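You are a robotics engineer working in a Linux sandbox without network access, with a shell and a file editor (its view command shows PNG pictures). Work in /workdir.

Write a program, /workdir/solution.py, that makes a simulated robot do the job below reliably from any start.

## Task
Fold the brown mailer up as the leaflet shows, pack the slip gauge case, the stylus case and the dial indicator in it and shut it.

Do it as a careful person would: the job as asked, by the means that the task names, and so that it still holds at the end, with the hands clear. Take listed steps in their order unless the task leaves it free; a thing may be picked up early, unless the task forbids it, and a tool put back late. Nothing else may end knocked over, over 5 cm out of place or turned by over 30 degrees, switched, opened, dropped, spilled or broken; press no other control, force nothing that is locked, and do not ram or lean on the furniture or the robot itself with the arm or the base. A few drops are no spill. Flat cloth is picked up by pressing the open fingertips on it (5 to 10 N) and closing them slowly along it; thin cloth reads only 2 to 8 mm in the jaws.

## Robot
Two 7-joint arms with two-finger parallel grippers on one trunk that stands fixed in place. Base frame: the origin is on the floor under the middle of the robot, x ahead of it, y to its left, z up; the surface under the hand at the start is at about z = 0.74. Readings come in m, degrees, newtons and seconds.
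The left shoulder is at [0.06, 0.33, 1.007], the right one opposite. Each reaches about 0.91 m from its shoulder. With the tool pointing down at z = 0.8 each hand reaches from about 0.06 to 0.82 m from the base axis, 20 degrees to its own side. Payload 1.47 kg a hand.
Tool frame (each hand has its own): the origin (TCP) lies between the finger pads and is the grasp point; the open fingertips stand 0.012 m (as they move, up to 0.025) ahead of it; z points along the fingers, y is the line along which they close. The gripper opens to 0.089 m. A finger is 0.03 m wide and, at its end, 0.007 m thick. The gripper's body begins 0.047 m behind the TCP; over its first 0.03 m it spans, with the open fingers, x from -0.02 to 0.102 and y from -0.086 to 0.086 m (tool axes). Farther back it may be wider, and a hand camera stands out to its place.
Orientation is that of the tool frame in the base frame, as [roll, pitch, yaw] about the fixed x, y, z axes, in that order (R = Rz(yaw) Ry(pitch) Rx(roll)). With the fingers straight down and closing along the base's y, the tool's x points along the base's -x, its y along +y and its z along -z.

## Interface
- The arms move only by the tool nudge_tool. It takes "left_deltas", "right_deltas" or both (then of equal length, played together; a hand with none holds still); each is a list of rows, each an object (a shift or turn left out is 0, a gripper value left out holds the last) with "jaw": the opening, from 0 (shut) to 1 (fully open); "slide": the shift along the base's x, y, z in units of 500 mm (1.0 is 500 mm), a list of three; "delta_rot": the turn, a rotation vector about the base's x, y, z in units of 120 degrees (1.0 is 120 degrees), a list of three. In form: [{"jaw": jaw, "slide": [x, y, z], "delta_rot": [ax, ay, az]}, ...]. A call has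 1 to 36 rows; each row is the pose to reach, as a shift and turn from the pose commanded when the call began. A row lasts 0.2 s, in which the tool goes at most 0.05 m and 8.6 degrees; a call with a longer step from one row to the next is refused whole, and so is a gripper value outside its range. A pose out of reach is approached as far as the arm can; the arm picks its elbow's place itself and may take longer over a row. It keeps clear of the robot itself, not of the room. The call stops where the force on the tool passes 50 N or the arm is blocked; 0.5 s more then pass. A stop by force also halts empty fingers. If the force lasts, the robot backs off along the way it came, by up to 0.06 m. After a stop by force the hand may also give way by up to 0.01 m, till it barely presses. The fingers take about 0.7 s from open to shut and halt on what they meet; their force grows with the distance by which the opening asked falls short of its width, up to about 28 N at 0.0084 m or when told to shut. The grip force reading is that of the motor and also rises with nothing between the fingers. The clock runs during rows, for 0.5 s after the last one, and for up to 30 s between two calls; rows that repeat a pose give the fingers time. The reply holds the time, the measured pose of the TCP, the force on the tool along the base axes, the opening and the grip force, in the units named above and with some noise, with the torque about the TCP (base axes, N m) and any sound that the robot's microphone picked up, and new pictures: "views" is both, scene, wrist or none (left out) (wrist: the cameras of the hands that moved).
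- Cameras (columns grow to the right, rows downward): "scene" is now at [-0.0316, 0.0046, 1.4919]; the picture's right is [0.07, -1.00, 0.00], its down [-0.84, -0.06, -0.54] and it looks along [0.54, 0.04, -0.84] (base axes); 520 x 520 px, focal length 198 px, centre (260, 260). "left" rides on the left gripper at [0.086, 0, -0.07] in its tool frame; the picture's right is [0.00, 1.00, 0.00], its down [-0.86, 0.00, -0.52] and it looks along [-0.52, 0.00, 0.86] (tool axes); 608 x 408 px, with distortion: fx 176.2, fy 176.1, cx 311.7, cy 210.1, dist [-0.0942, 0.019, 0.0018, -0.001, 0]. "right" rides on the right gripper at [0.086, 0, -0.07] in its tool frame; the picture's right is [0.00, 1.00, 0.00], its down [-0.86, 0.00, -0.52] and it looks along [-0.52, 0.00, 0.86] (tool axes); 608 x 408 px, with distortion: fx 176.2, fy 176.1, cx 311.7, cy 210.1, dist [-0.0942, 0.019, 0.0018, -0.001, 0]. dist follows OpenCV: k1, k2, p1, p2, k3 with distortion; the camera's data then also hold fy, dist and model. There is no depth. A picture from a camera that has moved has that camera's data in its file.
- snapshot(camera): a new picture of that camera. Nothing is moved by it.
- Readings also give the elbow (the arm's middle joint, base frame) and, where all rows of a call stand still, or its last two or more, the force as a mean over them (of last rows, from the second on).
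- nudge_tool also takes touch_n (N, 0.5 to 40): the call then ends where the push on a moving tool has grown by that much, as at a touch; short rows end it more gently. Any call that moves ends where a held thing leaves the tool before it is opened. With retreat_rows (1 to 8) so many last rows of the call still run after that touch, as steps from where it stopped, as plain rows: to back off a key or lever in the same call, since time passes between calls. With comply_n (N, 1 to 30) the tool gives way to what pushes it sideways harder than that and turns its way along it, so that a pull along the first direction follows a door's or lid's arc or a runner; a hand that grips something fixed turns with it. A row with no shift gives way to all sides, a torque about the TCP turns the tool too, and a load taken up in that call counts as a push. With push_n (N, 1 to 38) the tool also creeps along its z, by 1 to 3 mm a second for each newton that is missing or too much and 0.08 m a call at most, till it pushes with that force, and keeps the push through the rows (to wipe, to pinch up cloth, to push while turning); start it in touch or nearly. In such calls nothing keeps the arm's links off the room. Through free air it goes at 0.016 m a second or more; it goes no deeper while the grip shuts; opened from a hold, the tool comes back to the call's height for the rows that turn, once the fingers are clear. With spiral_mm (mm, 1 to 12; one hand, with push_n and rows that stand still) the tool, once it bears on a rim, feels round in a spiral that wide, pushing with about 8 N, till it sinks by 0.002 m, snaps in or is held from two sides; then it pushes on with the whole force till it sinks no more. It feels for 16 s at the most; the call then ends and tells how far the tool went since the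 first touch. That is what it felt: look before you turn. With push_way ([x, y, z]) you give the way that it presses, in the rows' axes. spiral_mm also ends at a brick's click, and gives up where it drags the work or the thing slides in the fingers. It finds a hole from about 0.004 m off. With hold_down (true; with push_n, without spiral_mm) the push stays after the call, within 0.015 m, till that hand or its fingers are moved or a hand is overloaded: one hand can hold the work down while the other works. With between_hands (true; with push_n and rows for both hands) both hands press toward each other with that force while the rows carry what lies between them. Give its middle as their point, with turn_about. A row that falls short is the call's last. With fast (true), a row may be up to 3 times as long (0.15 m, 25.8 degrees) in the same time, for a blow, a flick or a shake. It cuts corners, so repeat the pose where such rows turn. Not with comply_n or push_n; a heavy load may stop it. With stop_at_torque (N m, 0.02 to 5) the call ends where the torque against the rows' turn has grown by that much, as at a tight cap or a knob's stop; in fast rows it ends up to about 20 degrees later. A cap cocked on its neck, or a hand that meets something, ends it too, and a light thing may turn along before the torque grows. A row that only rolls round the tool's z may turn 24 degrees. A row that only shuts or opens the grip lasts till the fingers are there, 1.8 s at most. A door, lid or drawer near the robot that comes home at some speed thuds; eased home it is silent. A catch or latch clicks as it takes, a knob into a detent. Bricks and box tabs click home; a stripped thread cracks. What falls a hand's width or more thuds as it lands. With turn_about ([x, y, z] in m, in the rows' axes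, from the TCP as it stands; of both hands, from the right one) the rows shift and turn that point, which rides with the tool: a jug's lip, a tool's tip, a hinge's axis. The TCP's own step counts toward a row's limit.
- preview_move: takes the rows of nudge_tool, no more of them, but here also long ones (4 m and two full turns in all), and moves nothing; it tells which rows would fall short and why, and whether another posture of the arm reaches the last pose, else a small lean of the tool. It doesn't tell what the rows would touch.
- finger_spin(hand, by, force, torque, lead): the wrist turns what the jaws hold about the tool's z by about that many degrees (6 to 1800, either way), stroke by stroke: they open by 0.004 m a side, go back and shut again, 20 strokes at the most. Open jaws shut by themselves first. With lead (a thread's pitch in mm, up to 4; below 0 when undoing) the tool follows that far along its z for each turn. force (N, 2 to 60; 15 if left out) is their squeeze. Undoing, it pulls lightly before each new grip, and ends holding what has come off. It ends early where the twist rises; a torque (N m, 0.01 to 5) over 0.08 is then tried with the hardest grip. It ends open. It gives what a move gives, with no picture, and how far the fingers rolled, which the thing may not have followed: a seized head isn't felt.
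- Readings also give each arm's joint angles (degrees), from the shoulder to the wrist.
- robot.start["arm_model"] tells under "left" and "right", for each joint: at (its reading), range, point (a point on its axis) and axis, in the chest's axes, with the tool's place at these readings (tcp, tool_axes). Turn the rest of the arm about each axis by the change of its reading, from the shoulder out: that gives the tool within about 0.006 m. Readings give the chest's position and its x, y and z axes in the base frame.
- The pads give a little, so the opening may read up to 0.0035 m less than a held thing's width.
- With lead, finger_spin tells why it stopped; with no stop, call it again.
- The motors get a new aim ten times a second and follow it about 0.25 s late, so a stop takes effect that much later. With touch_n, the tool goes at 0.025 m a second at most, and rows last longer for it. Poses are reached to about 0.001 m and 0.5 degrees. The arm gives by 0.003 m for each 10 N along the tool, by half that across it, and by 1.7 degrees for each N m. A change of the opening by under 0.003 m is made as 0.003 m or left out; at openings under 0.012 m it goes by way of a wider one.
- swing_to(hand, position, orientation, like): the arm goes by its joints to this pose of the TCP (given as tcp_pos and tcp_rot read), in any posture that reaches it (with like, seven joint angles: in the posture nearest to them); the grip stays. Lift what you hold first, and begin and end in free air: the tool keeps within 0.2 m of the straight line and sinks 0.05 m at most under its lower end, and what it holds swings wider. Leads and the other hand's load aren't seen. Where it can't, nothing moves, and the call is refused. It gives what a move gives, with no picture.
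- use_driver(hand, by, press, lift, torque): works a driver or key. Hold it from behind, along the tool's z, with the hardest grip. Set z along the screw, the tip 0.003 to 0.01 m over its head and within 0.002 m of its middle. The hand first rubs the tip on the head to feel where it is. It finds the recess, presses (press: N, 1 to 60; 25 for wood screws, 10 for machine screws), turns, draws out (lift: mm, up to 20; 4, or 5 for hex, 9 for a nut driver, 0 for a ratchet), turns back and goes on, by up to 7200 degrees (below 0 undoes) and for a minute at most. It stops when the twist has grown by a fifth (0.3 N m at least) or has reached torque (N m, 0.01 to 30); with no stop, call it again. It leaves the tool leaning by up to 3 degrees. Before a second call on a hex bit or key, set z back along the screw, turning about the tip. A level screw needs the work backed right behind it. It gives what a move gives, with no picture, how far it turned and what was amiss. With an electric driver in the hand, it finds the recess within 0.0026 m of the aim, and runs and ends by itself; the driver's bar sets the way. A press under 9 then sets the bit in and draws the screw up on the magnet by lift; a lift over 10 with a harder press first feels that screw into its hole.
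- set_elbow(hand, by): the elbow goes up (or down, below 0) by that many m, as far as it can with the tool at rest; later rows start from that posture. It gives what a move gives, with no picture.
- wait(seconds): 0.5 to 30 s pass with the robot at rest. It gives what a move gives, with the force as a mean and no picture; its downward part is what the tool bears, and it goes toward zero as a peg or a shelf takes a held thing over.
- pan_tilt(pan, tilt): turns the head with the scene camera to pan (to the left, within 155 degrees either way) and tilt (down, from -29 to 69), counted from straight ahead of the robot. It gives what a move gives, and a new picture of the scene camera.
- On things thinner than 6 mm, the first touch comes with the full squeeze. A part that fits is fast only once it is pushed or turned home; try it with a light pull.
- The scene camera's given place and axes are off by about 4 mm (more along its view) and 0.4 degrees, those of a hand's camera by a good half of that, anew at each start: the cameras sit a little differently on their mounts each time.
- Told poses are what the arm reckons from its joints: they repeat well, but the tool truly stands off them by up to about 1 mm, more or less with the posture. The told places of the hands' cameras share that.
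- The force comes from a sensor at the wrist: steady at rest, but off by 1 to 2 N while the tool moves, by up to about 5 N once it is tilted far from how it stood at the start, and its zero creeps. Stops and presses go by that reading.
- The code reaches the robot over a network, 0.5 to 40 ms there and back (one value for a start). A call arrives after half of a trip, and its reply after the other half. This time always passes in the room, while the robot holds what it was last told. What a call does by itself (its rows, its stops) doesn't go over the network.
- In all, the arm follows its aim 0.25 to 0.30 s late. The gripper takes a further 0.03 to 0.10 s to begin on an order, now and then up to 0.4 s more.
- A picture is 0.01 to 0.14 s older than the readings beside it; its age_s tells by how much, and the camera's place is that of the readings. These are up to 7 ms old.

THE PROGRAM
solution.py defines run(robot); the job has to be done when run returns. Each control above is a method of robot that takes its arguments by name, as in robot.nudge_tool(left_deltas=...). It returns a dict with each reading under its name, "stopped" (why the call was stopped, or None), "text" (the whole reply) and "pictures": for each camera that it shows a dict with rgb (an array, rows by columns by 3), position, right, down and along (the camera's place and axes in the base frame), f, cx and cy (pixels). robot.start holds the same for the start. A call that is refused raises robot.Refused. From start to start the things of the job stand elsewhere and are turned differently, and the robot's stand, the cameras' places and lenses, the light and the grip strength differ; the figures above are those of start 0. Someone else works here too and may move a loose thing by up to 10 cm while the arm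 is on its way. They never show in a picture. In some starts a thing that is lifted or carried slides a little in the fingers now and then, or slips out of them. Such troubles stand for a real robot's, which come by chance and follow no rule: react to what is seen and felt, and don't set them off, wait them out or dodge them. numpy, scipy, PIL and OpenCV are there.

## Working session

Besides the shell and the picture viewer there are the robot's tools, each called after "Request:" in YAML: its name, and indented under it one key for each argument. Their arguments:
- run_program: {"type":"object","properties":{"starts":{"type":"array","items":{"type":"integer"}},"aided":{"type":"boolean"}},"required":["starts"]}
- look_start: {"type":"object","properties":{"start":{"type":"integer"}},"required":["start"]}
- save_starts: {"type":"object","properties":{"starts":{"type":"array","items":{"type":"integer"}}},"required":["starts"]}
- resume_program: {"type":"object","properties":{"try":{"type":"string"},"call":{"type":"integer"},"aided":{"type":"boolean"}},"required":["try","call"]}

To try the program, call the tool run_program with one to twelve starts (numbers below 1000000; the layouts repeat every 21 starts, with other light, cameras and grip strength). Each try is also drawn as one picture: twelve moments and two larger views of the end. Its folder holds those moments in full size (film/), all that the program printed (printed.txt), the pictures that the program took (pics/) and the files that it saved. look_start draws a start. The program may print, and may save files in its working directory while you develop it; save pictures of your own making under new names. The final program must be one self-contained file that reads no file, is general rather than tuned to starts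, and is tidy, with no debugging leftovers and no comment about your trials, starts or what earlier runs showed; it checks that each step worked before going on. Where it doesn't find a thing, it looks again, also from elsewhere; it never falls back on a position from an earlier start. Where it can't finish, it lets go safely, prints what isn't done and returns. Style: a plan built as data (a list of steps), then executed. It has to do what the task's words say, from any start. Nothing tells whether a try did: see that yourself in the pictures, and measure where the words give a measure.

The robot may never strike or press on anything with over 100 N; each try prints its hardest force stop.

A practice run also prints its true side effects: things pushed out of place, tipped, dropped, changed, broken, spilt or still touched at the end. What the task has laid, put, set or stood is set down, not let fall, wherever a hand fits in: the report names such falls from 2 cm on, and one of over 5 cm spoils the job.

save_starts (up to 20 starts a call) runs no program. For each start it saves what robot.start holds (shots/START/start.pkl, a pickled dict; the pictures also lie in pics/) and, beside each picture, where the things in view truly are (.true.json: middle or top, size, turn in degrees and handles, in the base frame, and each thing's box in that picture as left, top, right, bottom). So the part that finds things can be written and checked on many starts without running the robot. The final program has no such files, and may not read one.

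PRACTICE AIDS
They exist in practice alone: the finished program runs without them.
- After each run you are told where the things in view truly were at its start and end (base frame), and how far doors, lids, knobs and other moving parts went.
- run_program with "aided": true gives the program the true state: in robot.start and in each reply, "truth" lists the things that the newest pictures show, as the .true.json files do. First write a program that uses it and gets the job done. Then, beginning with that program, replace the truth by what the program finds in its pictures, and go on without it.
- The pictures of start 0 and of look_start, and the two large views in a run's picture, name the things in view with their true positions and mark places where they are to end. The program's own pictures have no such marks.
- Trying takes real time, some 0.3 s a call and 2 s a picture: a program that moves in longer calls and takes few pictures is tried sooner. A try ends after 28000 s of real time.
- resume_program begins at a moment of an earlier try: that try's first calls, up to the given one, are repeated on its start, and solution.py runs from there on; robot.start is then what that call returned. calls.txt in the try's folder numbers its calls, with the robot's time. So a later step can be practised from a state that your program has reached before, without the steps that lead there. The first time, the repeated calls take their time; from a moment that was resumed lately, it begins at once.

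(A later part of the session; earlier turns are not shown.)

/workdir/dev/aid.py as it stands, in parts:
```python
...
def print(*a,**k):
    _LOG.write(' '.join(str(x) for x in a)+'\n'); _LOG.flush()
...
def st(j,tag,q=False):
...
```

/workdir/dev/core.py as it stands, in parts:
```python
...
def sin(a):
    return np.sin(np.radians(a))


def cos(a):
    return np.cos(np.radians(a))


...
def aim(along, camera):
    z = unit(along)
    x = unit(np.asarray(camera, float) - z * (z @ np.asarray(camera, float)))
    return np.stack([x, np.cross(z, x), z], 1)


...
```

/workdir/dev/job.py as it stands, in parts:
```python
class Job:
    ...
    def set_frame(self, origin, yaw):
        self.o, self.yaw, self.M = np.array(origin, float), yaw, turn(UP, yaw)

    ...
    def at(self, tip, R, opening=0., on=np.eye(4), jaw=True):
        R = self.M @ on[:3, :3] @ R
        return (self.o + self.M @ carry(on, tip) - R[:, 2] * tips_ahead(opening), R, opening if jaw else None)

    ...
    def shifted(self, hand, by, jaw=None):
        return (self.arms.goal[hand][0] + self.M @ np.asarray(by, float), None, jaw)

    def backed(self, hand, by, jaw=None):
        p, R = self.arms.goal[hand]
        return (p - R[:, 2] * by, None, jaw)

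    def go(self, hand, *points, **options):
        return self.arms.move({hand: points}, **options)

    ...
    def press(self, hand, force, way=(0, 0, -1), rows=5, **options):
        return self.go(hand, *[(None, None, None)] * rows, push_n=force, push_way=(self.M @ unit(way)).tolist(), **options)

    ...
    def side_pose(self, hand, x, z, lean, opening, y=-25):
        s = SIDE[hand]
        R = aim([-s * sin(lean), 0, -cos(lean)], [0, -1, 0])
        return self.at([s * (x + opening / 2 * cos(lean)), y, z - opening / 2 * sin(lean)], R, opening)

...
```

```bash
cd /workdir; cat dev/model.py dev/job.py dev/aid.py dev/e5.py dev/mk.sh dev/last.sh dev/m.sh
```

```text
HALF_X, HALF_Y, WALL, CARD = 98.3, 61.5, 65.0, 3.0
MID = CARD / 2
NAME = {-1: 'left', 1: 'right'}


def flaps():
    """Each flap of the flat blank: its parent, a point of its crease and its outward direction."""
    table = {'front wall': ('base', (0, -HALF_Y), (0, -1)), 'back wall': ('base', (0, HALF_Y), (0, 1)),
             'lid': ('back wall', (0, 126.5), (0, 1)), 'tuck flap': ('lid', (0, 246.2), (0, 1))}
    for s, side in NAME.items():
        for name, parent, x in (('front ear', 'front wall', 95), ('back ear', 'back wall', 95), ('lid wing', 'lid', 87.3),
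                                ('outer wall', 'base', HALF_X), ('wall top', side + ' outer wall', 163.3),
                                ('inner wall', side + ' wall top', 170)):
            table[f'{side} {name}'] = (parent, (s * x, 0), (s, 0))
    return table


FLAPS = flaps()


def rigid(R, p):
    T = np.eye(4)
    T[:3, :3], T[:3, 3] = R, p
    return T


def carry(T, points):
    return np.asarray(points, float) @ T[:3, :3].T + T[:3, 3]


def about(point, axis, angle):
    R = turn(axis, angle)
    return rigid(R, np.asarray(point, float) - R @ np.asarray(point, float))


def folded(name, folds):
    """Takes a flap from its place in the flat blank to its place at these fold angles."""
    if name == 'base':
        return np.eye(4)
    parent, point, outward = FLAPS[name]
    return folded(parent, folds) @ about([*point, MID], np.cross([*outward, 0], UP), folds.get(name, 0))


class Job:
    def __init__(self, robot):
        self.robot = robot
        self.arms = Arms(robot)
        self.folds = {}
        self.locate()

    def set_frame(self, origin, yaw):
        self.o, self.yaw, self.M = np.array(origin, float), yaw, turn(UP, yaw)

    def locate(self):
        self.set_frame(*true_frame(self.arms.last))

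    def at(self, tip, R, opening=0., on=np.eye(4), jaw=True):
        R = self.M @ on[:3, :3] @ R
        return (self.o + self.M @ carry(on, tip) - R[:, 2] * tips_ahead(opening), R, opening if jaw else None)

    def flap(self, name, angle=None):
        return folded(name, self.folds if angle is None else {**self.folds, name: angle})

    def tip(self, hand):
        p, R = self.arms.pose(hand)
        return self.M.T @ (p + R[:, 2] * tips_ahead(self.arms.opening(hand)) - self.o)

    def shifted(self, hand, by, jaw=None):
        return (self.arms.goal[hand][0] + self.M @ np.asarray(by, float), None, jaw)

    def backed(self, hand, by, jaw=None):
        p, R = self.arms.goal[hand]
        return (p - R[:, 2] * by, None, jaw)

    def go(self, hand, *points, **options):
        return self.arms.move({hand: points}, **options)

    def both(self, paths, **options):
        count = max(map(len, paths.values()))
        return self.arms.move({h: list(p) + [(None, None, None)] * (count - len(p)) for h, p in paths.items()}, **options)

    def jaw(self, hand, opening):
        return self.go(hand, (None, None, opening))

    def press(self, hand, force, way=(0, 0, -1), rows=5, **options):
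        return self.go(hand, *[(None, None, None)] * rows, push_n=force, push_way=(self.M @ unit(way)).tolist(), **options)

    def hold_floor(self, hand, spot, R, force=22):
        low = CARD + 15 * abs(R[2, 0]) + 4 * abs(R[2, 1])
        self.go(hand, self.at([*spot, low + 30], R), self.at([*spot, low + 2], R))
        self.go(hand, self.at([*spot, low - 5], R), touch_n=3, step=1.4)
        self.press(hand, force, hold_down=True, rows=3)

    def unhold(self, hand, by=45):
        self.go(hand, self.shifted(hand, [0, 0, by]))

    def drag(self, origin, yaw):
        R = {h: from_front(0) @ turn(UP, 20 * SIDE[h]) for h in HANDS}
        spots = lambda z: {h: [self.at([135 * SIDE[h], 0, z], R[h])] for h in HANDS}
        self.both(spots(40)); self.both(spots(5))
        self.both(spots(-3), touch_n=3, step=1.4); st(self, 'touch')
        self.both({h: [(None, None, None)] * 3 for h in HANDS}, push_n=8, push_way=[0, 0, -1]); st(self, 'press')
        D = turn(UP, yaw - self.yaw)
        self.both({h: [(np.array(origin) + D @ (self.arms.goal[h][0] - self.o), None, None)] for h in HANDS}, step=20, push_n=8, push_way=[0, 0, -1])
        self.both({h: [self.shifted(h, [0, 0, 90])] for h in HANDS}, views='wrist')
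        self.set_frame(origin, yaw); st(self, 'dragged', True)
        self.locate()

    def front_wall(self):
        x = -30
        R = from_front(0)
        lean = unit([0.6, 0.8, 0])
        hold = aim(-lean * sin(25) - UP * cos(25), [-0.9, 0.4, 0])
        edge = np.array([x, -HALF_Y - WALL, 0.4])
        Y = np.array([0., 1, 0])
        spot0 = np.array([x + 15, 42, 0])
        self.arms.prepare('right', [self.at([60, 60, 120], hold), self.at(spot0, hold)])
        self.both({'right': [self.at(spot0 + 50 * UP, hold)], 'left': [self.at(edge - 24 * Y + 50 * UP, R)]}); st(self, 'ready', True)
        self.hold_floor('right', spot0[:2], hold); st(self, 'hold')
        self.go('left', self.at(edge - 20 * Y + 3 * UP, R), self.at(edge - 19 * Y + UP, R), self.at(edge - 18 * Y, R))
        self.go('left', self.at(edge - 8 * Y, R), touch_n=2, step=1.4); st(self, 'edge')
        self.press('left', 13, Y); st(self, 'push')
        arc = lambda a: np.array([0, -WALL * cos(a), WALL * sin(a)])
        marks = (0, 12, 27, 45, 66)
        for a0, a1 in zip(marks, marks[1:]):
            way = -unit(arc((a0 + a1) / 2 - 5))
            self.go('left', *[self.shifted('left', arc(a) - arc(a0)) for a in np.linspace(a0, a1, 5)[1:]],
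                    push_n=13, push_way=(self.M @ way).tolist()); st(self, 'arc')
        self.o[:2] += (self.M @ (self.tip('right') - spot0))[:2]
        self.go('left', self.shifted('left', [0, -20, -4]), self.shifted('left', [0, -42, -6]), step=12); st(self, 'off')

        def spot(a):
            R = from_front(np.interp(a, (100, 140), (0, 15)))
            if a < 90:
                return self.at([x, -HALF_Y - 15 - MID - WALL * cos(a), np.interp(a, (35, 90), (14, 45))], R)
            return self.at(carry(folded('front wall', {'front wall': a}), [x, -HALF_Y - 46, 0]) + 15 * R[:, 0], R)
        self.go('left', self.at(edge - 18 * Y + 14 * UP, R), *[spot(a) for a in np.linspace(35, 137, 11)]); st(self, 'over')
        self.go('left', *[spot(a) for a in (120, 100, 80, 60)], self.at([x, -125, 95], R), step=25); st(self, 'rest')
        self.unhold('right'); st(self, 'free')
        self.folds['front wall'] = 68

    def wall_pinch(self, hand, depth, opening, angle=90, roll=0, lean=20, x=35):
        s = SIDE[hand]
        R = aim([-s * sin(lean), cos(lean), 0], [-s * cos(lean), -sin(lean), 0])
        on = about([s * HALF_X, 0, 0], [0, s, 0], roll) @ self.flap('front wall', angle)
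        return self.at([s * x, -HALF_Y - WALL + depth, MID], R, opening, on)

    def take_front_wall(self, hand, angle=68):
        self.go(hand, self.wall_pinch(hand, -25, 30, angle), self.wall_pinch(hand, 28, 30, angle))
        self.go(hand, self.wall_pinch(hand, 28, 0, angle)); st(self, 'pinched', True)

    def leave_front_wall(self, hand, angle=68):
        self.go(hand, self.wall_pinch(hand, 28, 0, angle), self.wall_pinch(hand, 28, 30, angle), (None, None, 30), (None, None, 30), self.wall_pinch(hand, -25, 30, angle)); st(self, 'let go')

    def bring(self, origin, yaw):
        self.locate()
        self.go('right', self.at([120, 100, 150], from_side(1, 20)))
        self.take_front_wall('left')
        self.set_frame(origin, yaw)
        self.go('left', self.wall_pinch('left', 28, 0, 68), step=15, views='wrist'); st(self, 'brought', True)

    def back_wall(self):
        def spot(a, x=100, r=145):
            R = from_side(1, np.interp(a, (12, 30), (72, 88)))
            on = folded('back wall', {'back wall': a})
            n = on[:3, 2]
            return self.at(carry(on, [x, HALF_Y + r, 0]) - R[:, 0] * 15 * np.clip(n[2] * 4, -1, 1) - R[:, 1] * 5 * np.sign(n @ R[:, 1]), R)
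        R = from_side(1, 72)
        self.go('right', self.at([200, 205, 80], R), self.at([170, 205, 18], R)); st(self, 'beside', True)
        self.go('left', self.wall_pinch('left', 28, 0, 68, 12), views='wrist'); st(self, 'rolled')
        self.go('right', self.at([100, 205, 18], R)); st(self, 'under')
        self.leave_front_wall('left')
        hold = from_side(-1, 10)
        self.go('left', self.at([-30, -10, 90], hold))
        self.hold_floor('left', (-30, -10), hold); st(self, 'hold', True)
        self.go('right', *[spot(a) for a in np.linspace(15, 45, 4)], views='wrist'); st(self, 'swept')
        self.go('right', *[spot(a) for a in np.linspace(55, 90, 5)]); st(self, 'swept', True)
        self.go('right', *[spot(a) for a in (80, 70, 60, 50)]); st(self, 'eased')
        self.unhold('left', 100)
        hold = from_side(-1, 42)
        self.go('left', self.at([-187, -10, 100], hold))
        self.hold_floor('left', (-187, -10), hold, 28); st(self, 'hold', True)
        self.go('right', *[spot(a) for a in np.linspace(55, 135, 9)]); st(self, 'swept', True)
        for a in (141, 146, 150):
            self.go('right', spot(a)); st(self, f'to{a}')
        self.arms.last = self.robot.wait(seconds=7); st(self, 'dwelt')
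        self.go('right', *[spot(a) for a in np.linspace(140, 75, 10)]); st(self, 'rest')
        self.go('right', self.shifted('right', [70, 10, 0]), views='both')
        self.arms.last = self.robot.wait(seconds=3); st(self, 'rest5')
        self.unhold('left', 100); st(self, 'free')

    def fold_ear(self, hand, wall, dwell=6, lean=68, height=32, angle=89):
        s, w = SIDE[hand], {'front': -1, 'back': 1}[wall]
        on = self.flap(wall + ' wall', angle)
        R = aim([-s * sin(lean), -w * cos(lean), 0], [-s * cos(lean), w * sin(lean), 0])

        def pose(u, inner, outer):
            return self.at([s * (95 + u), w * (HALF_Y + height), MID + (inner + outer) / 2], R, inner - outer, on)
        self.go(hand, pose(85, -28, -28), pose(45, -28, -28)); st(self, 'behind', True)
        self.go(hand, *[pose(*k) for k in ramp((45, -28, -28), (2, 45, 0, 0), (1, 41, 13, 13), (1, 32, 25, 25), (1, 20, 33, 33))]); st(self, 'pushed')
        self.go(hand, *[pose(*k) for k in ramp((20, 33, 33), (3, 18, 38, -24), (1, 18, 38, -24), (2, -7, 38, -24), (3, -7, 38, -1.5))]); st(self, 'backed')
        self.go(hand, *[pose(*k) for k in ramp((-7, 38, -1.5), (2, -25, 36, -1.5), (6, -25, 4.5, -1.5), (dwell, -25, 4.5, -1.5))]); st(self, 'squeezed')
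        self.go(hand, *[pose(*k) for k in ramp((-25, 4.5, -1.5), (6, -25, 36, -1.5), (2, -7, 38, -1.5), (2, 30, 38, -5), (2, 85, 38, -5))]); st(self, 'left')

    def roll_side(self, hand, y=-25):
        s, holder = SIDE[hand], OTHER[hand]

        def pose(x, z, lean, opening):
            R = aim([-s * sin(lean), 0, -cos(lean)], [0, -1, 0])
            return self.at([s * (x + opening / 2 * cos(lean)), y, z - opening / 2 * sin(lean)], R, opening)

        def rising(a, r=116):
            return pose(HALF_X + r * cos(a) + 7 * sin(a), MID + r * sin(a) - 7 * cos(a), np.interp(a, (6, 25), (42, 60)), 0)

        def rolling(a, opening=None):
            d = np.interp(a, (110, 150), (38, 47))
            x, r = (HALF_X, d + 6.7) if a < 90 else (91.6, d)
            x, z = x - r * sin(a) + MID * cos(a), MID + WALL + r * cos(a) + MID * sin(a)
            lean = np.interp(a, (0, 90, 130, 155, 172, 180), (60, 45, 20, -3, 9, 0))
            return pose(x, z, lean, max(np.interp(a, (0, 60, 70), (60, 66, 0)), (100.3 - x) / cos(lean) + 0) if opening is None else opening)
        self.arms.prepare(hand, [pose(255, 70, 40, 0), pose(222, 6, 40, 0), rising(45), rolling(0), rolling(90), rolling(180)])
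        self.go(hand, pose(255, 70, 40, 0), pose(250, 8, 40, 0)); st(self, 'beside', True)
        level = (*self.arms.goal[holder], None)
        self.go(holder, self.tilted(holder, 9), views='wrist'); st(self, 'rolled')
        self.go(hand, pose(218, 6, 40, 0), pose(214, 20, 42, 0)); st(self, 'under')
        self.go(holder, level); st(self, 'level')
        self.go(hand, *[rising(a) for a in np.linspace(14, 50, 5)]); st(self, 'rising')
        self.go(hand, *[rising(a, r) for a, r in ramp((50, 116), (5, 90, 110))]); st(self, 'risen', True)
        self.go(hand, *[rolling(0, opening=w) for w in (10, 20, 30, 40, 50, 60)], *[rolling(a) for a in (10, 20, 30)]); st(self, 'roll30')
        marks = (30, 110, 155, 164, 172, 176, 180)
        for a0, a1 in zip(marks, marks[1:]):
            self.go(hand, *[rolling(b) for b in np.linspace(a0, a1, 2 + (a1 - a0) // (7 if a1 < 160 else 5))[1:]]); st(self, f'roll{a1}')
        self.go(hand, rolling(180), rolling(180), views='both'); st(self, 'roll180')

    def ear_pinch(self, hand, angle, opening, lift=0, roll=0):
        s = SIDE[hand]
        on = about([s * HALF_X, 0, 0], [0, s, 0], roll) @ about([0, HALF_Y, MID], [1, 0, 0], angle - 90)
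        R = from_front(18)
        return self.at(np.array([s * 95, 3, 12]) - R[:, 2] * lift, R, opening, on)

    def take_ears(self, hand, rest=76):
        self.arms.prepare(hand, [self.ear_pinch(hand, rest, 30, 110), self.ear_pinch(hand, rest, 30), self.ear_pinch(hand, 90, 0)])
        self.go(hand, self.ear_pinch(hand, rest, 30, 90), self.ear_pinch(hand, rest, 30), views='both'); st(self, 'astride', True)
        self.go(hand, self.ear_pinch(hand, rest, 1.5), self.ear_pinch(hand, rest, 1.5)); st(self, 'light'); print(self.arms.last[hand + '_gripper_force'])
        self.go(hand, *[self.ear_pinch(hand, a, 1.5) for a in np.linspace(rest, 94, 6)[1:]]); st(self, 'stroked')
        self.go(hand, self.ear_pinch(hand, 91, 0)); st(self, 'gripped'); print(self.arms.last[hand + '_gripper_force'])

    def tilted(self, hand, angle):
        s = SIDE[hand]
        T = about(self.o + self.M @ [s * HALF_X, 0, 0], self.M @ [0, s, 0], angle)
        p, R = self.arms.goal[hand]
        return carry(T, p), T[:3, :3] @ R, None

    def ease_walls(self, hand, by=5):
        other = OTHER[hand]
        s = SIDE[other]
        R = aim([-s * sin(20), sin(12), -1], [0, -1, 0])
        self.arms.prepare(other, [self.at([s * 40, -30, 130], R), self.at([0, 0, 5], R)] + [self.side_pose(other, *k) for k in ((100, 100, 30, 0), (255, 70, 40, 0), (222, 6, 40, 0), (105, 110, 60, 0), (90, 28, 0, 10))])
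        self.go(other, self.at([s * 20, -10, 110], R))
        self.hold_floor(other, (0, 0), R, 30); st(self, 'hold', True)
        z = self.tip(hand)[2]
        for k in range(6):
            self.go(hand, self.shifted(hand, [0, 0, 2])); st(self, f'up{self.tip(hand)[2] - z:.1f}')
            if self.tip(hand)[2] - z > by:
                break
        self.unhold(other, 110); st(self, 'eased')

    def side_pose(self, hand, x, z, lean, opening, y=-25):
        s = SIDE[hand]
        R = aim([-s * sin(lean), 0, -cos(lean)], [0, -1, 0])
        return self.at([s * (x + opening / 2 * cos(lean)), y, z - opening / 2 * sin(lean)], R, opening)

    def raise_pinch(self, hand, by):
        target = self.tip(hand)[2] + by
        for _ in range(6):
            short = target - self.tip(hand)[2]
            if short < 0.5:
                break
            self.go(hand, self.shifted(hand, [0, 0, short + 0.3 * max(0, self.arms.force(hand)[2] - 3)])); st(self, 'up')

    def tips(self, hand, inner, outer, y=-25):
        (xi, zi), (xo, zo) = inner, outer
        return self.side_pose(hand, xi, zi, np.degrees(np.arctan2(zi - zo, xo - xi)), np.hypot(xo - xi, zi - zo), y)

import time
np.set_printoptions(precision=4, suppress=True, linewidth=200)
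_LOG=open('log.txt','w'); _T0=time.time()
def print(*a,**k):
    _LOG.write(' '.join(str(x) for x in a)+'\n'); _LOG.flush()
PARTS={'back wall':(0,94.2),'front wall':(0,-94),'left back ear':(-122.5,92.6),'left front ear':(-122.5,-92.6),'right back ear':(122.5,92.6),'right front ear':(122.5,-92.6),'left inner wall':(-202,0),'right inner wall':(202,0),'left lid wing':(-111.4,187.3),'right lid wing':(111.4,187.3),'left outer wall':(-131,0),'right outer wall':(131,0),'left wall top':(-166.8,0),'right wall top':(166.8,0),'lid':(0,186.6),'tuck flap':(0,275.3),'':(0,0)}
PIV={'back wall':(0,61.5),'front wall':(0,-61.5),'left outer wall':(-98.3,0),'right outer wall':(98.3,0)}
def things(rep):
    t=rep.get('truth') or []
    return {x['name']:x for x in t}
def true_frame(rep):
    th=things(rep); A=[];B=[]
    m=th['brown mailer']
    flat=all(abs(t.get('now',0))<2 for t in th.values())
    for n,c in PARTS.items():
        k=('brown mailer '+n).strip()
        if k in th and (flat or n=='' or ('wall' in n and n.split()[0] in('left','right') and abs(th[k]['centre'][2]-m['centre'][2])<0.002)): A.append(c); B.append(th[k]['centre'][:2])
        if k in th and n in PIV: A.append(PIV[n]); B.append(th[k]['pivot'][:2])
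    A=np.array(A,float);B=np.array(B)*1000; a=A-A.mean(0); c=B-B.mean(0)
    w=3e4; y0=np.radians(m['yaw'])
    y=np.arctan2((a[:,0]*c[:,1]-a[:,1]*c[:,0]).sum()+w*np.sin(y0)*0.2,(a*c).sum()+w*np.cos(y0)*0.2); R=turn(UP,np.degrees(y))[:2,:2]
    return np.array([*(B.mean(0)-R@A.mean(0)),740.]),np.degrees(y)
def notes(rep):
    return ' '.join(l for l in rep['text'].split('\n') if not l.startswith(('left_','right_','chest','head','t:','left joints','right joints','stopped in','stops so')))
def st(j,tag,q=False):
    a=j.arms; rep=a.last; th=things(rep); m=th.get('brown mailer',{})
    ab=lambda n:''.join(w[0] for w in n.split()[2:]) if 'lid'!=n[13:] else 'lid'
    f=lambda v,d=0:','.join(f'{x:.{d}f}' for x in v)
    out=[f"{h[0].upper()}({f(j.tip(h),1)}) F({f(j.M.T@a.force(h),1)}) w{a.opening(h):.0f}"+(f" q[{f(rep[h+'_joint angles'])}]" if q else '') for h in HANDS]
    box=f"B({f(j.M.T@(np.array(m['centre'])*1000-j.o))}) y{m['yaw']:.0f} t{m['tilt']}" if m else ''
    for w in('left','right'):
        k=f'brown mailer {w} lid wing'
        if m and k in th and 'brown mailer back wall' not in th:
            d=turn(UP,m['yaw']).T@(np.array(th[k]['pivot'])-m['centre'])*1000
            box+=f" bw~{np.degrees(np.arctan2(d[2],d[1]-61.5)):.0f}"; break
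    print(f"{tag} t{rep['t']:.0f}",*out,box,' '.join(f"{ab(n)}={t['now']:.0f}" for n,t in sorted(th.items()) if 'now' in t and abs(t['now'])>1.4),notes(rep))
def tang(j,name): return things(j.arms.last).get('brown mailer '+name,{}).get('now',np.nan)
START={'arm_model': {'left': {'at': [53.19, -10.39, -23.81, 113.74, -4.28, 75.84, -149.13], 'range': [[-175.0, 175.0], [-116.0, 118.0], [-175.0, 175.0], [-3.0, 181.0], [-175.0, 175.0], [-95.0, 178.0], [-175.0, 175.0]], 'point': [[0.06, 0.33, 0.0], [0.06, 0.33, 0.0], [0.0283, 0.3723, 0.2882], [0.0736, 0.3472, 0.2969], [0.3781, 0.1725, 0.2879], [0.3781, 0.1725, 0.2879], [0.4434, 0.1336, 0.1909]], 'axis': [[0.0, 0.0, -1.0], [0.8006, 0.5992, 0.0], [0.1081, -0.1444, -0.9836], [0.4946, 0.8661, -0.0728], [-0.8329, 0.4962, 0.2449], [0.5117, 0.8592, -0.0005], [0.0004, 0.0003, 1.0]], 'slides': [False, False, False, False, False, False, False], 'tcp': [0.4433, 0.1336, 0.0411], 'tool_axes': [[-1.0, -0.0017, 0.0004], [-0.0017, 1.0, -0.0003], [-0.0004, -0.0003, -1.0]]}, 'right': {'at': [82.51, -23.64, -49.31, 118.89, -18.25, 77.62, -140.26], 'range': [[-175.0, 175.0], [-116.0, 118.0], [-175.0, 175.0], [-3.0, 181.0], [-175.0, 175.0], [-95.0, 178.0], [-175.0, 175.0]], 'point': [[0.06, -0.33, 0.0], [0.06, -0.33, 0.0], [0.0447, -0.4465, 0.2684], [0.0882, -0.4206, 0.2821], [0.3732, -0.2154, 0.2809], [0.3732, -0.2154, 0.2809], [0.4318, -0.1669, 0.1839]], 'axis': [[0.0, 0.0, 1.0], [-0.9915, 0.1304, 0.0], [-0.0523, -0.3975, 0.9161], [-0.5558, 0.7737, 0.304], [0.7517, 0.6239, -0.2137], [-0.639, 0.7692, -0.002], [0.0018, -0.0012, -1.0]], 'slides': [False, False, False, False, False, False, False], 'tcp': [0.4321, -0.1671, 0.0341], 'tool_axes': [[-1.0, 0.0003, -0.0018], [0.0003, 1.0, -0.0012], [0.0018, -0.0012, -1.0]]}}, 'chest axes': [[1.0, 0.0004,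 0.0], [-0.0004, 1.0, 0.0], [0.0, 0.0, 1.0]], 'chest position': [0.0001, -0.0, 1.0071]}
def run(robot):
    j=Job(robot)
    j.set_frame([502,3.2,740],-90); st(j,'x')
    for xi,zi in ((77,26),(81,28),(85,28.5),(89,28),(92,27)):
        j.go('right',j.tips('right',(xi,zi),(100.3,25.8))); st(j,f'{xi}')
    j.go('right',(None,None,0),(None,None,0)); st(j,'squeezed')
    j.go('right',j.tips('right',(91,23),(100.3,23))[:2]+(0,)); st(j,'level')
    j.go('right',j.shifted('right',[0,0,-4])); st(j,'down')
    j.go('right', (None, None, 30), (None, None, 30), j.shifted('right', [0, 0, 70]), views='both'); st(j, 'open')
#!/bin/bash
cd /workdir/dev; cat core.py model.py kin.py aid.py job.py $1 > ../solution.py; python3 -m py_compile ../solution.py && rm -rf ../__pycache__; date +%T
#!/bin/bash
cd /workdir; d=$(ls -d runs/* | tail -1); echo $d; date +%T; f=$(find $d -name log.txt); head -${1:-200} $f | cut -c1-${2:-260}
#!/bin/bash
cd /workdir/dev; python3 mock.py "$@" 2>&1 | grep -E "q\[|SHORT|LIMIT|SWING|Error|line" | sed -E 's/F\([^)]*\)//g; s/B\(.*//' | cut -c1-170 | head -24
```

Request:
resume_program:
  try: "026_start10"
  call: 102
  aided: true

```text
start 10: the program ran to its end; ended at 202 s after 9 calls; force stops 0; side effects: gauge mailer left front ear is still touched; gauge mailer left back ear is still touched; gauge mailer right inner is still touched; picture: runs/027_start10/film.png
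truly, at the start (base frame, m): brown mailer middle [0.538, 0.05, 0.741], turned -105.0 degrees; slip gauge case middle [0.395, -0.307, 0.749], turned 161.0 degrees; brown mailer inside top [0.542, 0.049, 0.743], turned -105.0 degrees; stylus case middle [0.561, -0.338, 0.748], turned 43.0 degrees; dial indicator middle [0.404, 0.35, 0.748], turned 21.0 degrees; brown mailer right inner wall middle [0.485, -0.145, 0.741], turned to 0.0 degrees (shut 90.0, open 0.0); brown mailer right wall top middle [0.494, -0.111, 0.741], turned to 0.0 degrees (shut 90.0, open 0.0); brown mailer front wall middle [0.447, 0.075, 0.741], turned to 0.0 degrees (shut 90.0, open 0.0); brown mailer left front ear middle [0.48, 0.193, 0.741], turned to -0.0 degrees (shut 90.0, open 0.0); brown mailer right outer wall middle [0.504, -0.076, 0.741], turned to 0.0 degrees (shut 90.0, open 0.0); brown mailer right front ear middle [0.416, -0.044, 0.741], turned to -0.0 degrees (shut 90.0, open 0.0); brown mailer left outer wall middle [0.572, 0.177, 0.741], turned to 0.0 degrees (shut 90.0, open 0.0); brown mailer left wall top middle [0.581, 0.211, 0.741], turned to 0.0 degrees (shut 90.0, open 0.0); brown mailer right back ear middle [0.595, -0.092, 0.741], turned to 0.0 degrees (shut 90.0, open 0.0); brown mailer left inner wall middle [0.59, 0.246, 0.741], turned to 0.0 degrees (shut 90.0, open 0.0); brown mailer back wall middle [0.629, 0.026, 0.741], turned to -0.0 degrees (shut 90.0, open 0.0)
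truly, at the end (base frame, m): brown mailer middle [0.502, 0.004, 0.741], turned -90.0 degrees; slip gauge case middle [0.359, -0.29, 0.749], turned 176.0 degrees; brown mailer inside top [0.506, 0.004, 0.743], turned -90.0 degrees; stylus case middle [0.405, -0.331, 0.748], turned 43.0 degrees; dial indicator middle [0.404, 0.35, 0.748], turned 21.0 degrees; brown mailer left front ear middle [0.467, 0.099, 0.773], turned to 89.5 degrees (shut 90.0, open 0.0); brown mailer left back ear middle [0.536, 0.099, 0.773], turned to 89.6 degrees (shut 90.0, open 0.0); brown mailer left outer wall middle [0.501, 0.135, 0.742], turned to 0.5 degrees (shut 90.0, open 0.0); brown mailer right inner wall middle [0.502, -0.101, 0.813], turned to 43.8 degrees (shut 90.0, open 0.0); brown mailer right wall top middle [0.502, -0.132, 0.797], turned to 58.1 degrees (shut 90.0, open 0.0); brown mailer left wall top middle [0.501, 0.171, 0.742], turned to 1.0 degrees (shut 90.0, open 0.0); brown mailer right front ear middle [0.468, -0.091, 0.773], turned to 89.1 degrees (shut 90.0, open 0.0); brown mailer right outer wall middle [0.502, -0.114, 0.768], turned to 53.3 degrees (shut 90.0, open 0.0); brown mailer right lid wing middle [0.567, -0.107, 0.867], turned to 1.2 degrees (shut 90.0, open 0.0); brown mailer right back ear middle [0.537, -0.091, 0.773], turned to 89.4 degrees (shut 90.0, open 0.0); brown mailer left inner wall middle [0.501, 0.206, 0.744], turned to 0.9 degrees (shut 90.0, open 0.0)
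truly, parts that move: brown mailer right inner wall turns from 90 (shut) to 0 (open) degrees: 0 at the start, 0 to 76 on the way, 43.8 at the end; brown mailer right wall top turns from 90 (shut) to 0 (open) degrees: 0 at the start, 0 to 98.9 on the way, 58.1 at the end; brown mailer front wall turns from 90 (shut) to 0 (open) degrees: 0 at the start, 0 to 92.2 on the way, 90.6 at the end; brown mailer left front ear turns from 90 (shut) to 0 (open) degrees: -0 at the start, -0 to 91 on the way, 89.5 at the end; brown mailer right outer wall turns from 90 (shut) to 0 (open) degrees: 0 at the start, 0 to 90.5 on the way, 53.3 at the end; brown mailer right front ear turns from 90 (shut) to 0 (open) degrees: -0 at the start, -0 to 93.4 on the way, 89.1 at the end; brown mailer left outer wall turns from 90 (shut) to 0 (open) degrees: 0 at the start, 0 to 6.4 on the way, 0.5 at the end; brown mailer left wall top turns from 90 (shut) to 0 (open) degrees: 0 at the start, -0.6 to 1.3 on the way, 1 at the end
```

```bash
cd /workdir; dev/last.sh
```

```text
runs/027_start10
10:30:04
x t193 L(-95.8,4.1,9.1) F(0.3,0.3,0.2) w3 R(85.2,-26.5,25.4) F(0.2,-0.2,0.2) w30 B(-1,-2,2) y-90 t0 fw=91 lbe=90 lfe=90 rbe=92 rfe=93 riw=56 row=90 rwt=99 
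77 t194 L(-95.2,3.8,8.9) F(1.6,-0.6,-0.3) w3 R(88.4,-25.5,25.7) F(-1.1,0.1,0.0) w24 B(0,-1,2) y-90 t0 fw=91 lbe=89 lfe=89 rbe=92 rfe=92 riw=61 row=90 rwt=99 
81 t195 L(-95.2,3.7,9.0) F(2.2,-0.4,-0.1) w3 R(90.1,-25.1,27.2) F(-2.0,0.4,-0.5) w22 B(1,-1,2) y-90 t0 fw=91 lbe=89 lfe=89 rbe=90 rfe=90 riw=64 row=89 rwt=97 
85 t196 L(-95.1,3.6,9.0) F(2.5,-0.9,-0.1) w3 R(90.7,-25.0,27.2) F(-2.3,0.3,0.0) w22 B(1,-1,2) y-90 t0 fw=91 lbe=88 lfe=88 rbe=90 rfe=90 riw=66 row=89 rwt=96 
89 t197 L(-94.5,3.6,8.9) F(3.4,-1.1,0.1) w3 R(92.7,-25.0,27.7) F(-3.2,0.7,0.3) w20 B(2,-1,2) y-90 t0 fw=91 lbe=88 lfe=88 rbe=90 rfe=90 riw=75 row=89 rwt=90 
92 t197 L(-94.0,3.4,8.8) F(4.4,-0.6,0.0) w3 R(93.5,-25.0,28.0) F(-3.6,0.1,3.0) w20 B(3,-1,2) y-90 t0 fw=91 lbe=88 lfe=88 rbe=90 rfe=90 riw=75 row=89 rwt=90 
squeezed t198 L(-94.2,3.5,8.9) F(4.0,-1.0,0.2) w3 R(93.6,-24.8,28.0) F(-4.0,0.4,2.3) w20 B(3,-1,2) y-90 t0 fw=91 lbe=88 lfe=88 rbe=90 rfe=90 riw=75 row=89 rwt=89 
level t199 L(-94.7,3.8,8.9) F(3.6,-0.3,0.0) w3 R(92.8,-24.5,28.0) F(-1.3,-1.3,8.7) w20 B(2,-1,1) y-90 t0 fw=91 lbe=88 lfe=88 rbe=90 rfe=90 riw=76 row=89 rwt=89 
down t200 L(-94.9,3.8,9.0) F(3.2,0.3,-0.1) w3 R(92.7,-24.4,27.9) F(1.6,-3.9,18.3) w20 B(2,-1,1) y-90 t0 fw=91 lbe=88 lfe=88 rbe=90 rfe=90 riw=76 row=89 rwt=89 
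open t202 L(-96.8,4.2,9.4) F(-0.5,-0.2,0.9) w3 R(95.5,-25.8,89.4) F(0.6,-0.0,-0.1) w30 B(-1,0,1) y-90 t0 bw~88 lbe=90 lfe=90 rbe=89 rfe=89 riw=44 row=53 rwt=58 
```

```bash
cd /workdir/dev; cat > e5.py <<'EOF'
def run(robot):
    j=Job(robot)
    j.set_frame([502,3.2,740],-90); st(j,'x')
    def tp(xi,zi,lean):
        xo=100.3+38*max(0,-sin(lean))
        return j.side_pose('right',xi,zi,lean,(xo-xi)/cos(lean))
    j.go('right',tp(66,17,-5),tp(61,8,-8)); st(j,'deep')
    for k in ((68,8,-8),(73,8.5,-8),(78,9,-7),(83,9.5,-5),(88,10,-3),(91,10,0)):
        j.go('right',tp(*k)); st(j,f'{k[0]}')
    j.go('right',(None,None,0),(None,None,0)); st(j,'squeezed'); print(j.arms.last['right_gripper_force'])
    j.go('right',j.shifted('right',[0,0,-4])); st(j,'down')
    j.go('right', (None, None, 30), (None, None, 30), j.shifted('right', [0, 0, 80]), views='both'); st(j, 'open')
EOF
./mk.sh e5.py
```

```text
10:31:44
```

Request:
resume_program:
  try: "026_start10"
  call: 102
  aided: true

```text
start 10: the program ran to its end; ended at 204 s after 10 calls; force stops 0; side effects: gauge mailer left front ear is still touched; gauge mailer left back ear is still touched; picture: runs/028_start10/film.png
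truly, at the start (base frame, m): brown mailer middle [0.538, 0.05, 0.741], turned -105.0 degrees; slip gauge case middle [0.395, -0.307, 0.749], turned 161.0 degrees; brown mailer inside top [0.542, 0.049, 0.743], turned -105.0 degrees; stylus case middle [0.561, -0.338, 0.748], turned 43.0 degrees; dial indicator middle [0.404, 0.35, 0.748], turned 21.0 degrees; brown mailer right inner wall middle [0.485, -0.145, 0.741], turned to 0.0 degrees (shut 90.0, open 0.0); brown mailer right wall top middle [0.494, -0.111, 0.741], turned to 0.0 degrees (shut 90.0, open 0.0); brown mailer front wall middle [0.447, 0.075, 0.741], turned to 0.0 degrees (shut 90.0, open 0.0); brown mailer left front ear middle [0.48, 0.193, 0.741], turned to -0.0 degrees (shut 90.0, open 0.0); brown mailer right outer wall middle [0.504, -0.076, 0.741], turned to 0.0 degrees (shut 90.0, open 0.0); brown mailer right front ear middle [0.416, -0.044, 0.741], turned to -0.0 degrees (shut 90.0, open 0.0); brown mailer left outer wall middle [0.572, 0.177, 0.741], turned to 0.0 degrees (shut 90.0, open 0.0); brown mailer left wall top middle [0.581, 0.211, 0.741], turned to 0.0 degrees (shut 90.0, open 0.0); brown mailer right back ear middle [0.595, -0.092, 0.741], turned to 0.0 degrees (shut 90.0, open 0.0); brown mailer left inner wall middle [0.59, 0.246, 0.741], turned to 0.0 degrees (shut 90.0, open 0.0); brown mailer back wall middle [0.629, 0.026, 0.741], turned to -0.0 degrees (shut 90.0, open 0.0)
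truly, at the end (base frame, m): brown mailer middle [0.501, 0.004, 0.742], turned -90.0 degrees; slip gauge case middle [0.359, -0.29, 0.749], turned 176.0 degrees; brown mailer inside top [0.505, 0.004, 0.743], turned -90.0 degrees; stylus case middle [0.405, -0.331, 0.748], turned 43.0 degrees; dial indicator middle [0.404, 0.35, 0.748], turned 21.0 degrees; brown mailer left front ear middle [0.467, 0.099, 0.772], turned to 89.6 degrees (shut 90.0, open 0.0); brown mailer left back ear middle [0.536, 0.099, 0.773], turned to 89.6 degrees (shut 90.0, open 0.0); brown mailer left outer wall middle [0.501, 0.135, 0.742], turned to 0.4 degrees (shut 90.0, open 0.0); brown mailer right wall top middle [0.501, -0.091, 0.807], turned to 79.5 degrees (shut 90.0, open 0.0); brown mailer left wall top middle [0.501, 0.171, 0.742], turned to 1.0 degrees (shut 90.0, open 0.0); brown mailer right inner wall middle [0.501, -0.088, 0.776], turned to 99.8 degrees (shut 90.0, open 0.0); brown mailer right outer wall middle [0.501, -0.095, 0.774], turned to 89.7 degrees (shut 90.0, open 0.0); brown mailer right lid wing middle [0.565, -0.107, 0.867], turned to 1.2 degrees (shut 90.0, open 0.0); brown mailer left inner wall middle [0.501, 0.206, 0.744], turned to 0.9 degrees (shut 90.0, open 0.0); brown mailer front wall middle [0.44, 0.004, 0.774], turned to 90.5 degrees (shut 90.0, open 0.0); brown mailer back wall middle [0.563, 0.004, 0.774], turned to 88.7 degrees (shut 90.0, open 0.0)
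truly, parts that move: brown mailer right inner wall turns from 90 (shut) to 0 (open) degrees: 0 at the start, 0 to 105.4 on the way, 99.8 at the end; brown mailer right wall top turns from 90 (shut) to 0 (open) degrees: 0 at the start, 0 to 98.9 on the way, 79.5 at the end; brown mailer front wall turns from 90 (shut) to 0 (open) degrees: 0 at the start, 0 to 90.9 on the way, 90.5 at the end; brown mailer left front ear turns from 90 (shut) to 0 (open) degrees: -0 at the start, -0 to 90.1 on the way, 89.6 at the end; brown mailer right outer wall turns from 90 (shut) to 0 (open) degrees: 0 at the start, 0 to 90.2 on the way, 89.7 at the end; brown mailer right front ear turns from 90 (shut) to 0 (open) degrees: -0 at the start, -0 to -0 on the way, -0 at the end; brown mailer left outer wall turns from 90 (shut) to 0 (open) degrees: 0 at the start, 0 to 0.5 on the way, 0.4 at the end; brown mailer left wall top turns from 90 (shut) to 0 (open) degrees: 0 at the start, 0 to 1.1 on the way, 1 at the end
```

```bash
cd /workdir; dev/last.sh
```

```text
runs/028_start10
10:33:09
x t193 L(-95.8,4.1,9.1) F(0.3,0.3,0.2) w3 R(85.2,-26.5,25.4) F(0.2,-0.2,0.2) w30 B(-1,-2,2) y-90 t0 bw=89 fw=91 lbe=90 lfe=90 riw=56 row=90 rwt=99 
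deep t194 L(-95.9,3.9,9.0) F(0.3,-0.5,0.0) w3 R(83.0,-25.2,11.9) F(0.3,0.8,2.9) w45 B(-1,-2,1) y-90 t0 bw=89 fw=91 lbe=90 lfe=90 riw=55 row=90 rwt=99 
68 t195 L(-95.4,3.9,9.1) F(0.8,-0.9,-0.1) w3 R(86.1,-25.2,10.6) F(-0.7,0.5,0.6) w38 B(0,-2,2) y-90 t0 bw=89 fw=91 lbe=90 lfe=90 riw=59 row=90 rwt=98 
73 t196 L(-95.3,3.9,9.2) F(1.8,-0.8,0.0) w3 R(88.0,-24.9,10.8) F(-1.6,0.5,0.2) w35 B(1,-1,2) y-90 t0 bw=89 fw=91 lbe=89 lfe=89 riw=62 row=90 rwt=98 
78 t197 L(-95.5,3.9,9.2) F(2.2,-0.6,0.1) w3 R(90.2,-25.0,11.0) F(-1.5,0.6,1.4) w30 B(1,-1,1) y-90 t0 bw=89 fw=91 lbe=89 lfe=89 riw=77 row=89 rwt=88 
STOPPED stopped in row 1 (right hand): the held thing left the tool; the commanded pose is now the measured one
83 t199 L(-96.1,4.2,9.0) F(0.0,0.0,0.4) w3 R(93.0,-25.2,9.9) F(0.6,-0.1,0.0) w20 B(-1,-1,2) y-90 t0 bw=89 fw=91 lbe=90 lfe=90 riw=105 row=90 rwt=70 
88 t199 L(-95.6,3.9,9.4) F(1.3,-0.7,0.2) w3 R(94.1,-25.2,10.5) F(-1.5,0.6,0.0) w16 B(0,-2,2) y-90 t0 bw=89 fw=91 lbe=89 lfe=89 riw=105 row=90 rwt=70 
91 t200 L(-96.3,4.2,9.3) F(1.5,-0.6,0.5) w3 R(95.0,-25.1,10.1) F(-1.3,0.6,0.1) w9 B(0,-1,2) y-90 t0 bw=89 fw=90 lbe=89 lfe=89 riw=102 row=90 rwt=78 
squeezed t201 L(-96.0,4.1,9.3) F(1.1,-0.5,0.6) w3 R(95.3,-25.1,9.8) F(-0.6,0.3,0.0) w9 B(0,-1,2) y-90 t0 bw=89 fw=90 lbe=89 lfe=89 riw=102 row=90 rwt=78 
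21.3
down t202 L(-96.2,4.0,9.3) F(0.8,-0.5,0.6) w3 R(95.0,-24.9,9.2) F(2.0,-1.8,7.2) w9 B(0,-1,1) y-90 t0 bw=89 fw=90 lbe=89 lfe=89 riw=102 row=90 rwt=78 
open t204 L(-96.2,4.1,9.4) F(-0.1,-0.4,0.8) w3 R(95.9,-24.9,85.7) F(0.8,0.2,0.0) w30 B(-1,-1,2) y-90 t0 bw=89 fw=90 lbe=90 lfe=90 riw=100 row=90 rwt=80 
```

```bash
cd /workdir; ls runs/028_start10 runs/028_start10/pics | head -40; tail -12 runs/028_start10/calls.txt | cut -c1-200; grep -rl -i "click" runs/*/ | head
```

```text
runs/028_start10:
calls.txt
film
film.png
log.txt
pics
printed.txt
solution.py

runs/028_start10/pics:
147_right.json
147_right.png
147_scene.json
147_scene.png
101 190.9 s nudge_tool
102 192.9 s nudge_tool
103 193.9 s nudge_tool
104 195.2 s nudge_tool
105 196.0 s nudge_tool
106 196.8 s nudge_tool
107 198.7 s nudge_tool
108 199.4 s nudge_tool
109 200.2 s nudge_tool
110 201.4 s nudge_tool
111 202.2 s nudge_tool
112 204.2 s nudge_tool
runs/026_start10/pics/144_right.png
```

View /workdir/runs/028_start10/film.png

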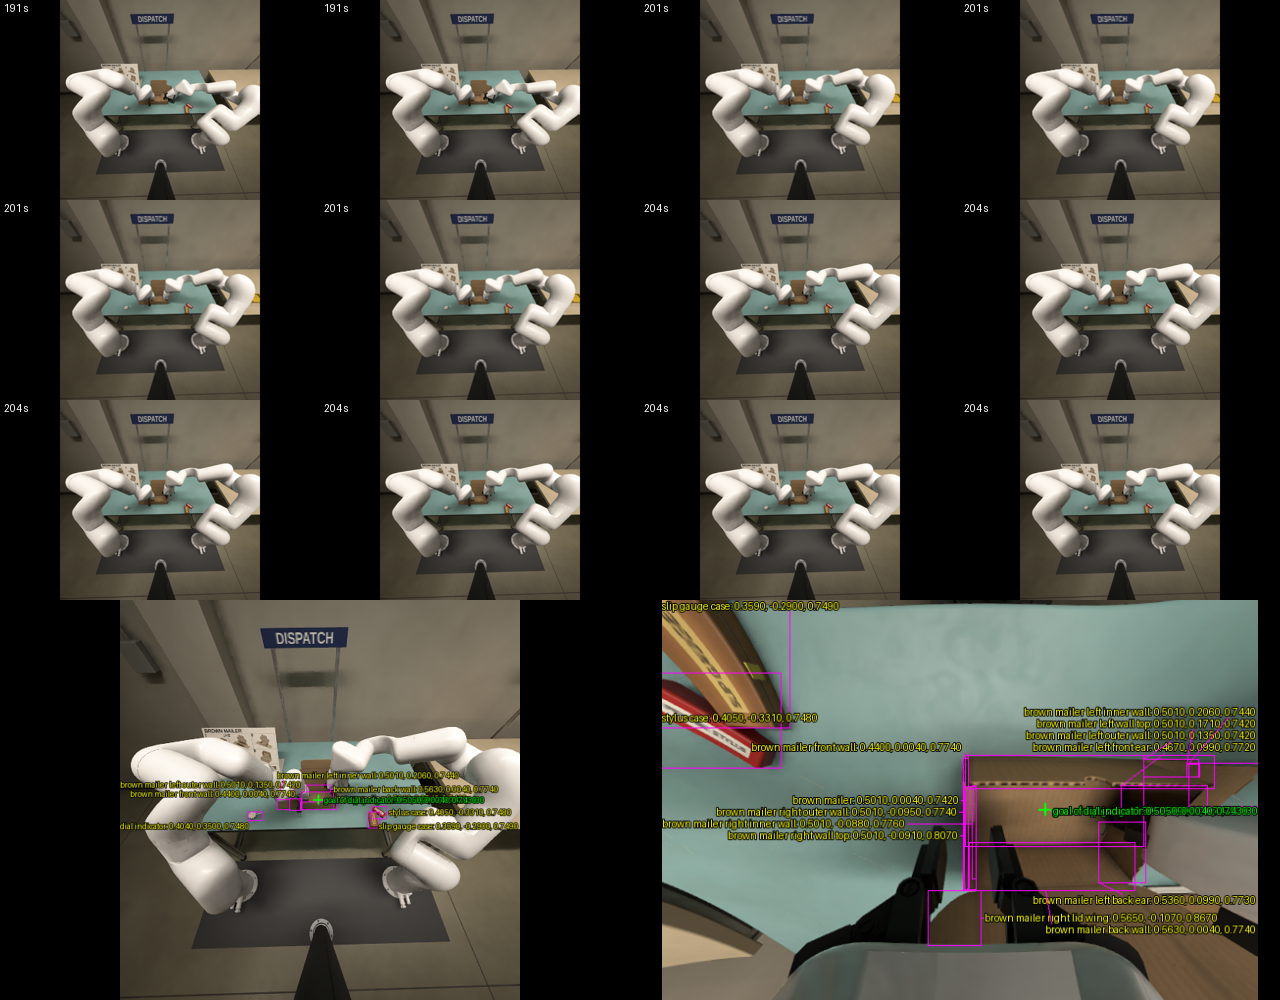

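```bash
cd /workdir/dev; cat > e5.py <<'EOF'
def run(robot):
    j=Job(robot)
    j.set_frame([501.5,3.8,740],-90); st(j,'x'); print(list(robot.start.keys()))
    R=aim([0,0,-1],[0,-1,0])
    j.go('right',j.at([94,-20,88],R),(None,None,0),(None,None,0)); st(j,'above')
    j.go('right',j.at([94,-20,73],R))
    j.go('right',j.at([94,-20,60],R),touch_n=3,step=1.4); st(j,'touch')
    for f in (8,15,25,35):
        j.press('right',f,rows=4); st(j,f'{f}')
    print(j.arms.last['text'])
    j.go('right', j.shifted('right', [0, 0, 40]), views='wrist'); st(j, 'open')
    j.go('left',(None,None,20),(None,None,20),j.backed('left',90),views='wrist'); st(j,'left off')
EOF
./mk.sh e5.py
```

```text
10:33:34
```

Request:
resume_program:
  try: "028_start10"
  call: 112
  aided: true

```text
start 10: the program ran to its end; ended at 216 s after 9 calls; force stops 0; side effects: none; picture: runs/029_start10/film.png
truly, at the start (base frame, m): brown mailer middle [0.538, 0.05, 0.741], turned -105.0 degrees; slip gauge case middle [0.395, -0.307, 0.749], turned 161.0 degrees; brown mailer inside top [0.542, 0.049, 0.743], turned -105.0 degrees; stylus case middle [0.561, -0.338, 0.748], turned 43.0 degrees; dial indicator middle [0.404, 0.35, 0.748], turned 21.0 degrees; brown mailer right inner wall middle [0.485, -0.145, 0.741], turned to 0.0 degrees (shut 90.0, open 0.0); brown mailer right wall top middle [0.494, -0.111, 0.741], turned to 0.0 degrees (shut 90.0, open 0.0); brown mailer front wall middle [0.447, 0.075, 0.741], turned to 0.0 degrees (shut 90.0, open 0.0); brown mailer left front ear middle [0.48, 0.193, 0.741], turned to -0.0 degrees (shut 90.0, open 0.0); brown mailer right outer wall middle [0.504, -0.076, 0.741], turned to 0.0 degrees (shut 90.0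, open 0.0); brown mailer right front ear middle [0.416, -0.044, 0.741], turned to -0.0 degrees (shut 90.0, open 0.0); brown mailer left outer wall middle [0.572, 0.177, 0.741], turned to 0.0 degrees (shut 90.0, open 0.0); brown mailer left wall top middle [0.581, 0.211, 0.741], turned to 0.0 degrees (shut 90.0, open 0.0); brown mailer right back ear middle [0.595, -0.092, 0.741], turned to 0.0 degrees (shut 90.0, open 0.0); brown mailer left inner wall middle [0.59, 0.246, 0.741], turned to 0.0 degrees (shut 90.0, open 0.0); brown mailer back wall middle [0.629, 0.026, 0.741], turned to -0.0 degrees (shut 90.0, open 0.0)
truly, at the end (base frame, m): brown mailer middle [0.501, 0.004, 0.741], turned -90.0 degrees; slip gauge case middle [0.359, -0.29, 0.749], turned 176.0 degrees; brown mailer inside top [0.505, 0.004, 0.743], turned -90.0 degrees; stylus case middle [0.405, -0.331, 0.748], turned 43.0 degrees; dial indicator middle [0.404, 0.35, 0.748], turned 21.0 degrees; brown mailer right wall top middle [0.501, -0.091, 0.806], turned to 93.3 degrees (shut 90.0, open 0.0); brown mailer right inner wall middle [0.501, -0.088, 0.774], turned to 86.1 degrees (shut 90.0, open 0.0); brown mailer right outer wall middle [0.501, -0.095, 0.774], turned to 89.6 degrees (shut 90.0, open 0.0); brown mailer left front ear middle [0.467, 0.099, 0.772], turned to 89.8 degrees (shut 90.0, open 0.0); brown mailer right lid wing middle [0.565, -0.107, 0.867], turned to 1.2 degrees (shut 90.0, open 0.0); brown mailer left lid wing middle [0.566, 0.115, 0.867], turned to -1.3 degrees (shut 90.0, open 0.0); brown mailer left back ear middle [0.535, 0.099, 0.773], turned to 89.9 degrees (shut 90.0, open 0.0); brown mailer left outer wall middle [0.501, 0.135, 0.742], turned to 0.4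 degrees (shut 90.0, open 0.0); brown mailer lid middle [0.566, 0.004, 0.866], turned to -0.5 degrees (shut 90.0, open 0.0); brown mailer front wall middle [0.439, 0.004, 0.774], turned to 90.5 degrees (shut 90.0, open 0.0); brown mailer left wall top middle [0.501, 0.171, 0.742], turned to 1.0 degrees (shut 90.0, open 0.0)
truly, parts that move: brown mailer right inner wall turns from 90 (shut) to 0 (open) degrees: 0 at the start, 0 to 105.4 on the way, 86.1 at the end; brown mailer right wall top turns from 90 (shut) to 0 (open) degrees: 0 at the start, 0 to 98.9 on the way, 93.3 at the end; brown mailer front wall turns from 90 (shut) to 0 (open) degrees: 0 at the start, 0 to 90.9 on the way, 90.5 at the end; brown mailer left front ear turns from 90 (shut) to 0 (open) degrees: -0 at the start, -0 to 90.1 on the way, 89.8 at the end; brown mailer right outer wall turns from 90 (shut) to 0 (open) degrees: 0 at the start, 0 to 90.4 on the way, 89.6 at the end; brown mailer right front ear turns from 90 (shut) to 0 (open) degrees: -0 at the start, -0 to -0 on the way, -0 at the end; brown mailer left outer wall turns from 90 (shut) to 0 (open) degrees: 0 at the start, 0 to 0.5 on the way, 0.4 at the end; brown mailer left wall top turns from 90 (shut) to 0 (open) degrees: 0 at the start, 0 to 1.1 on the way, 1 at the end
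```

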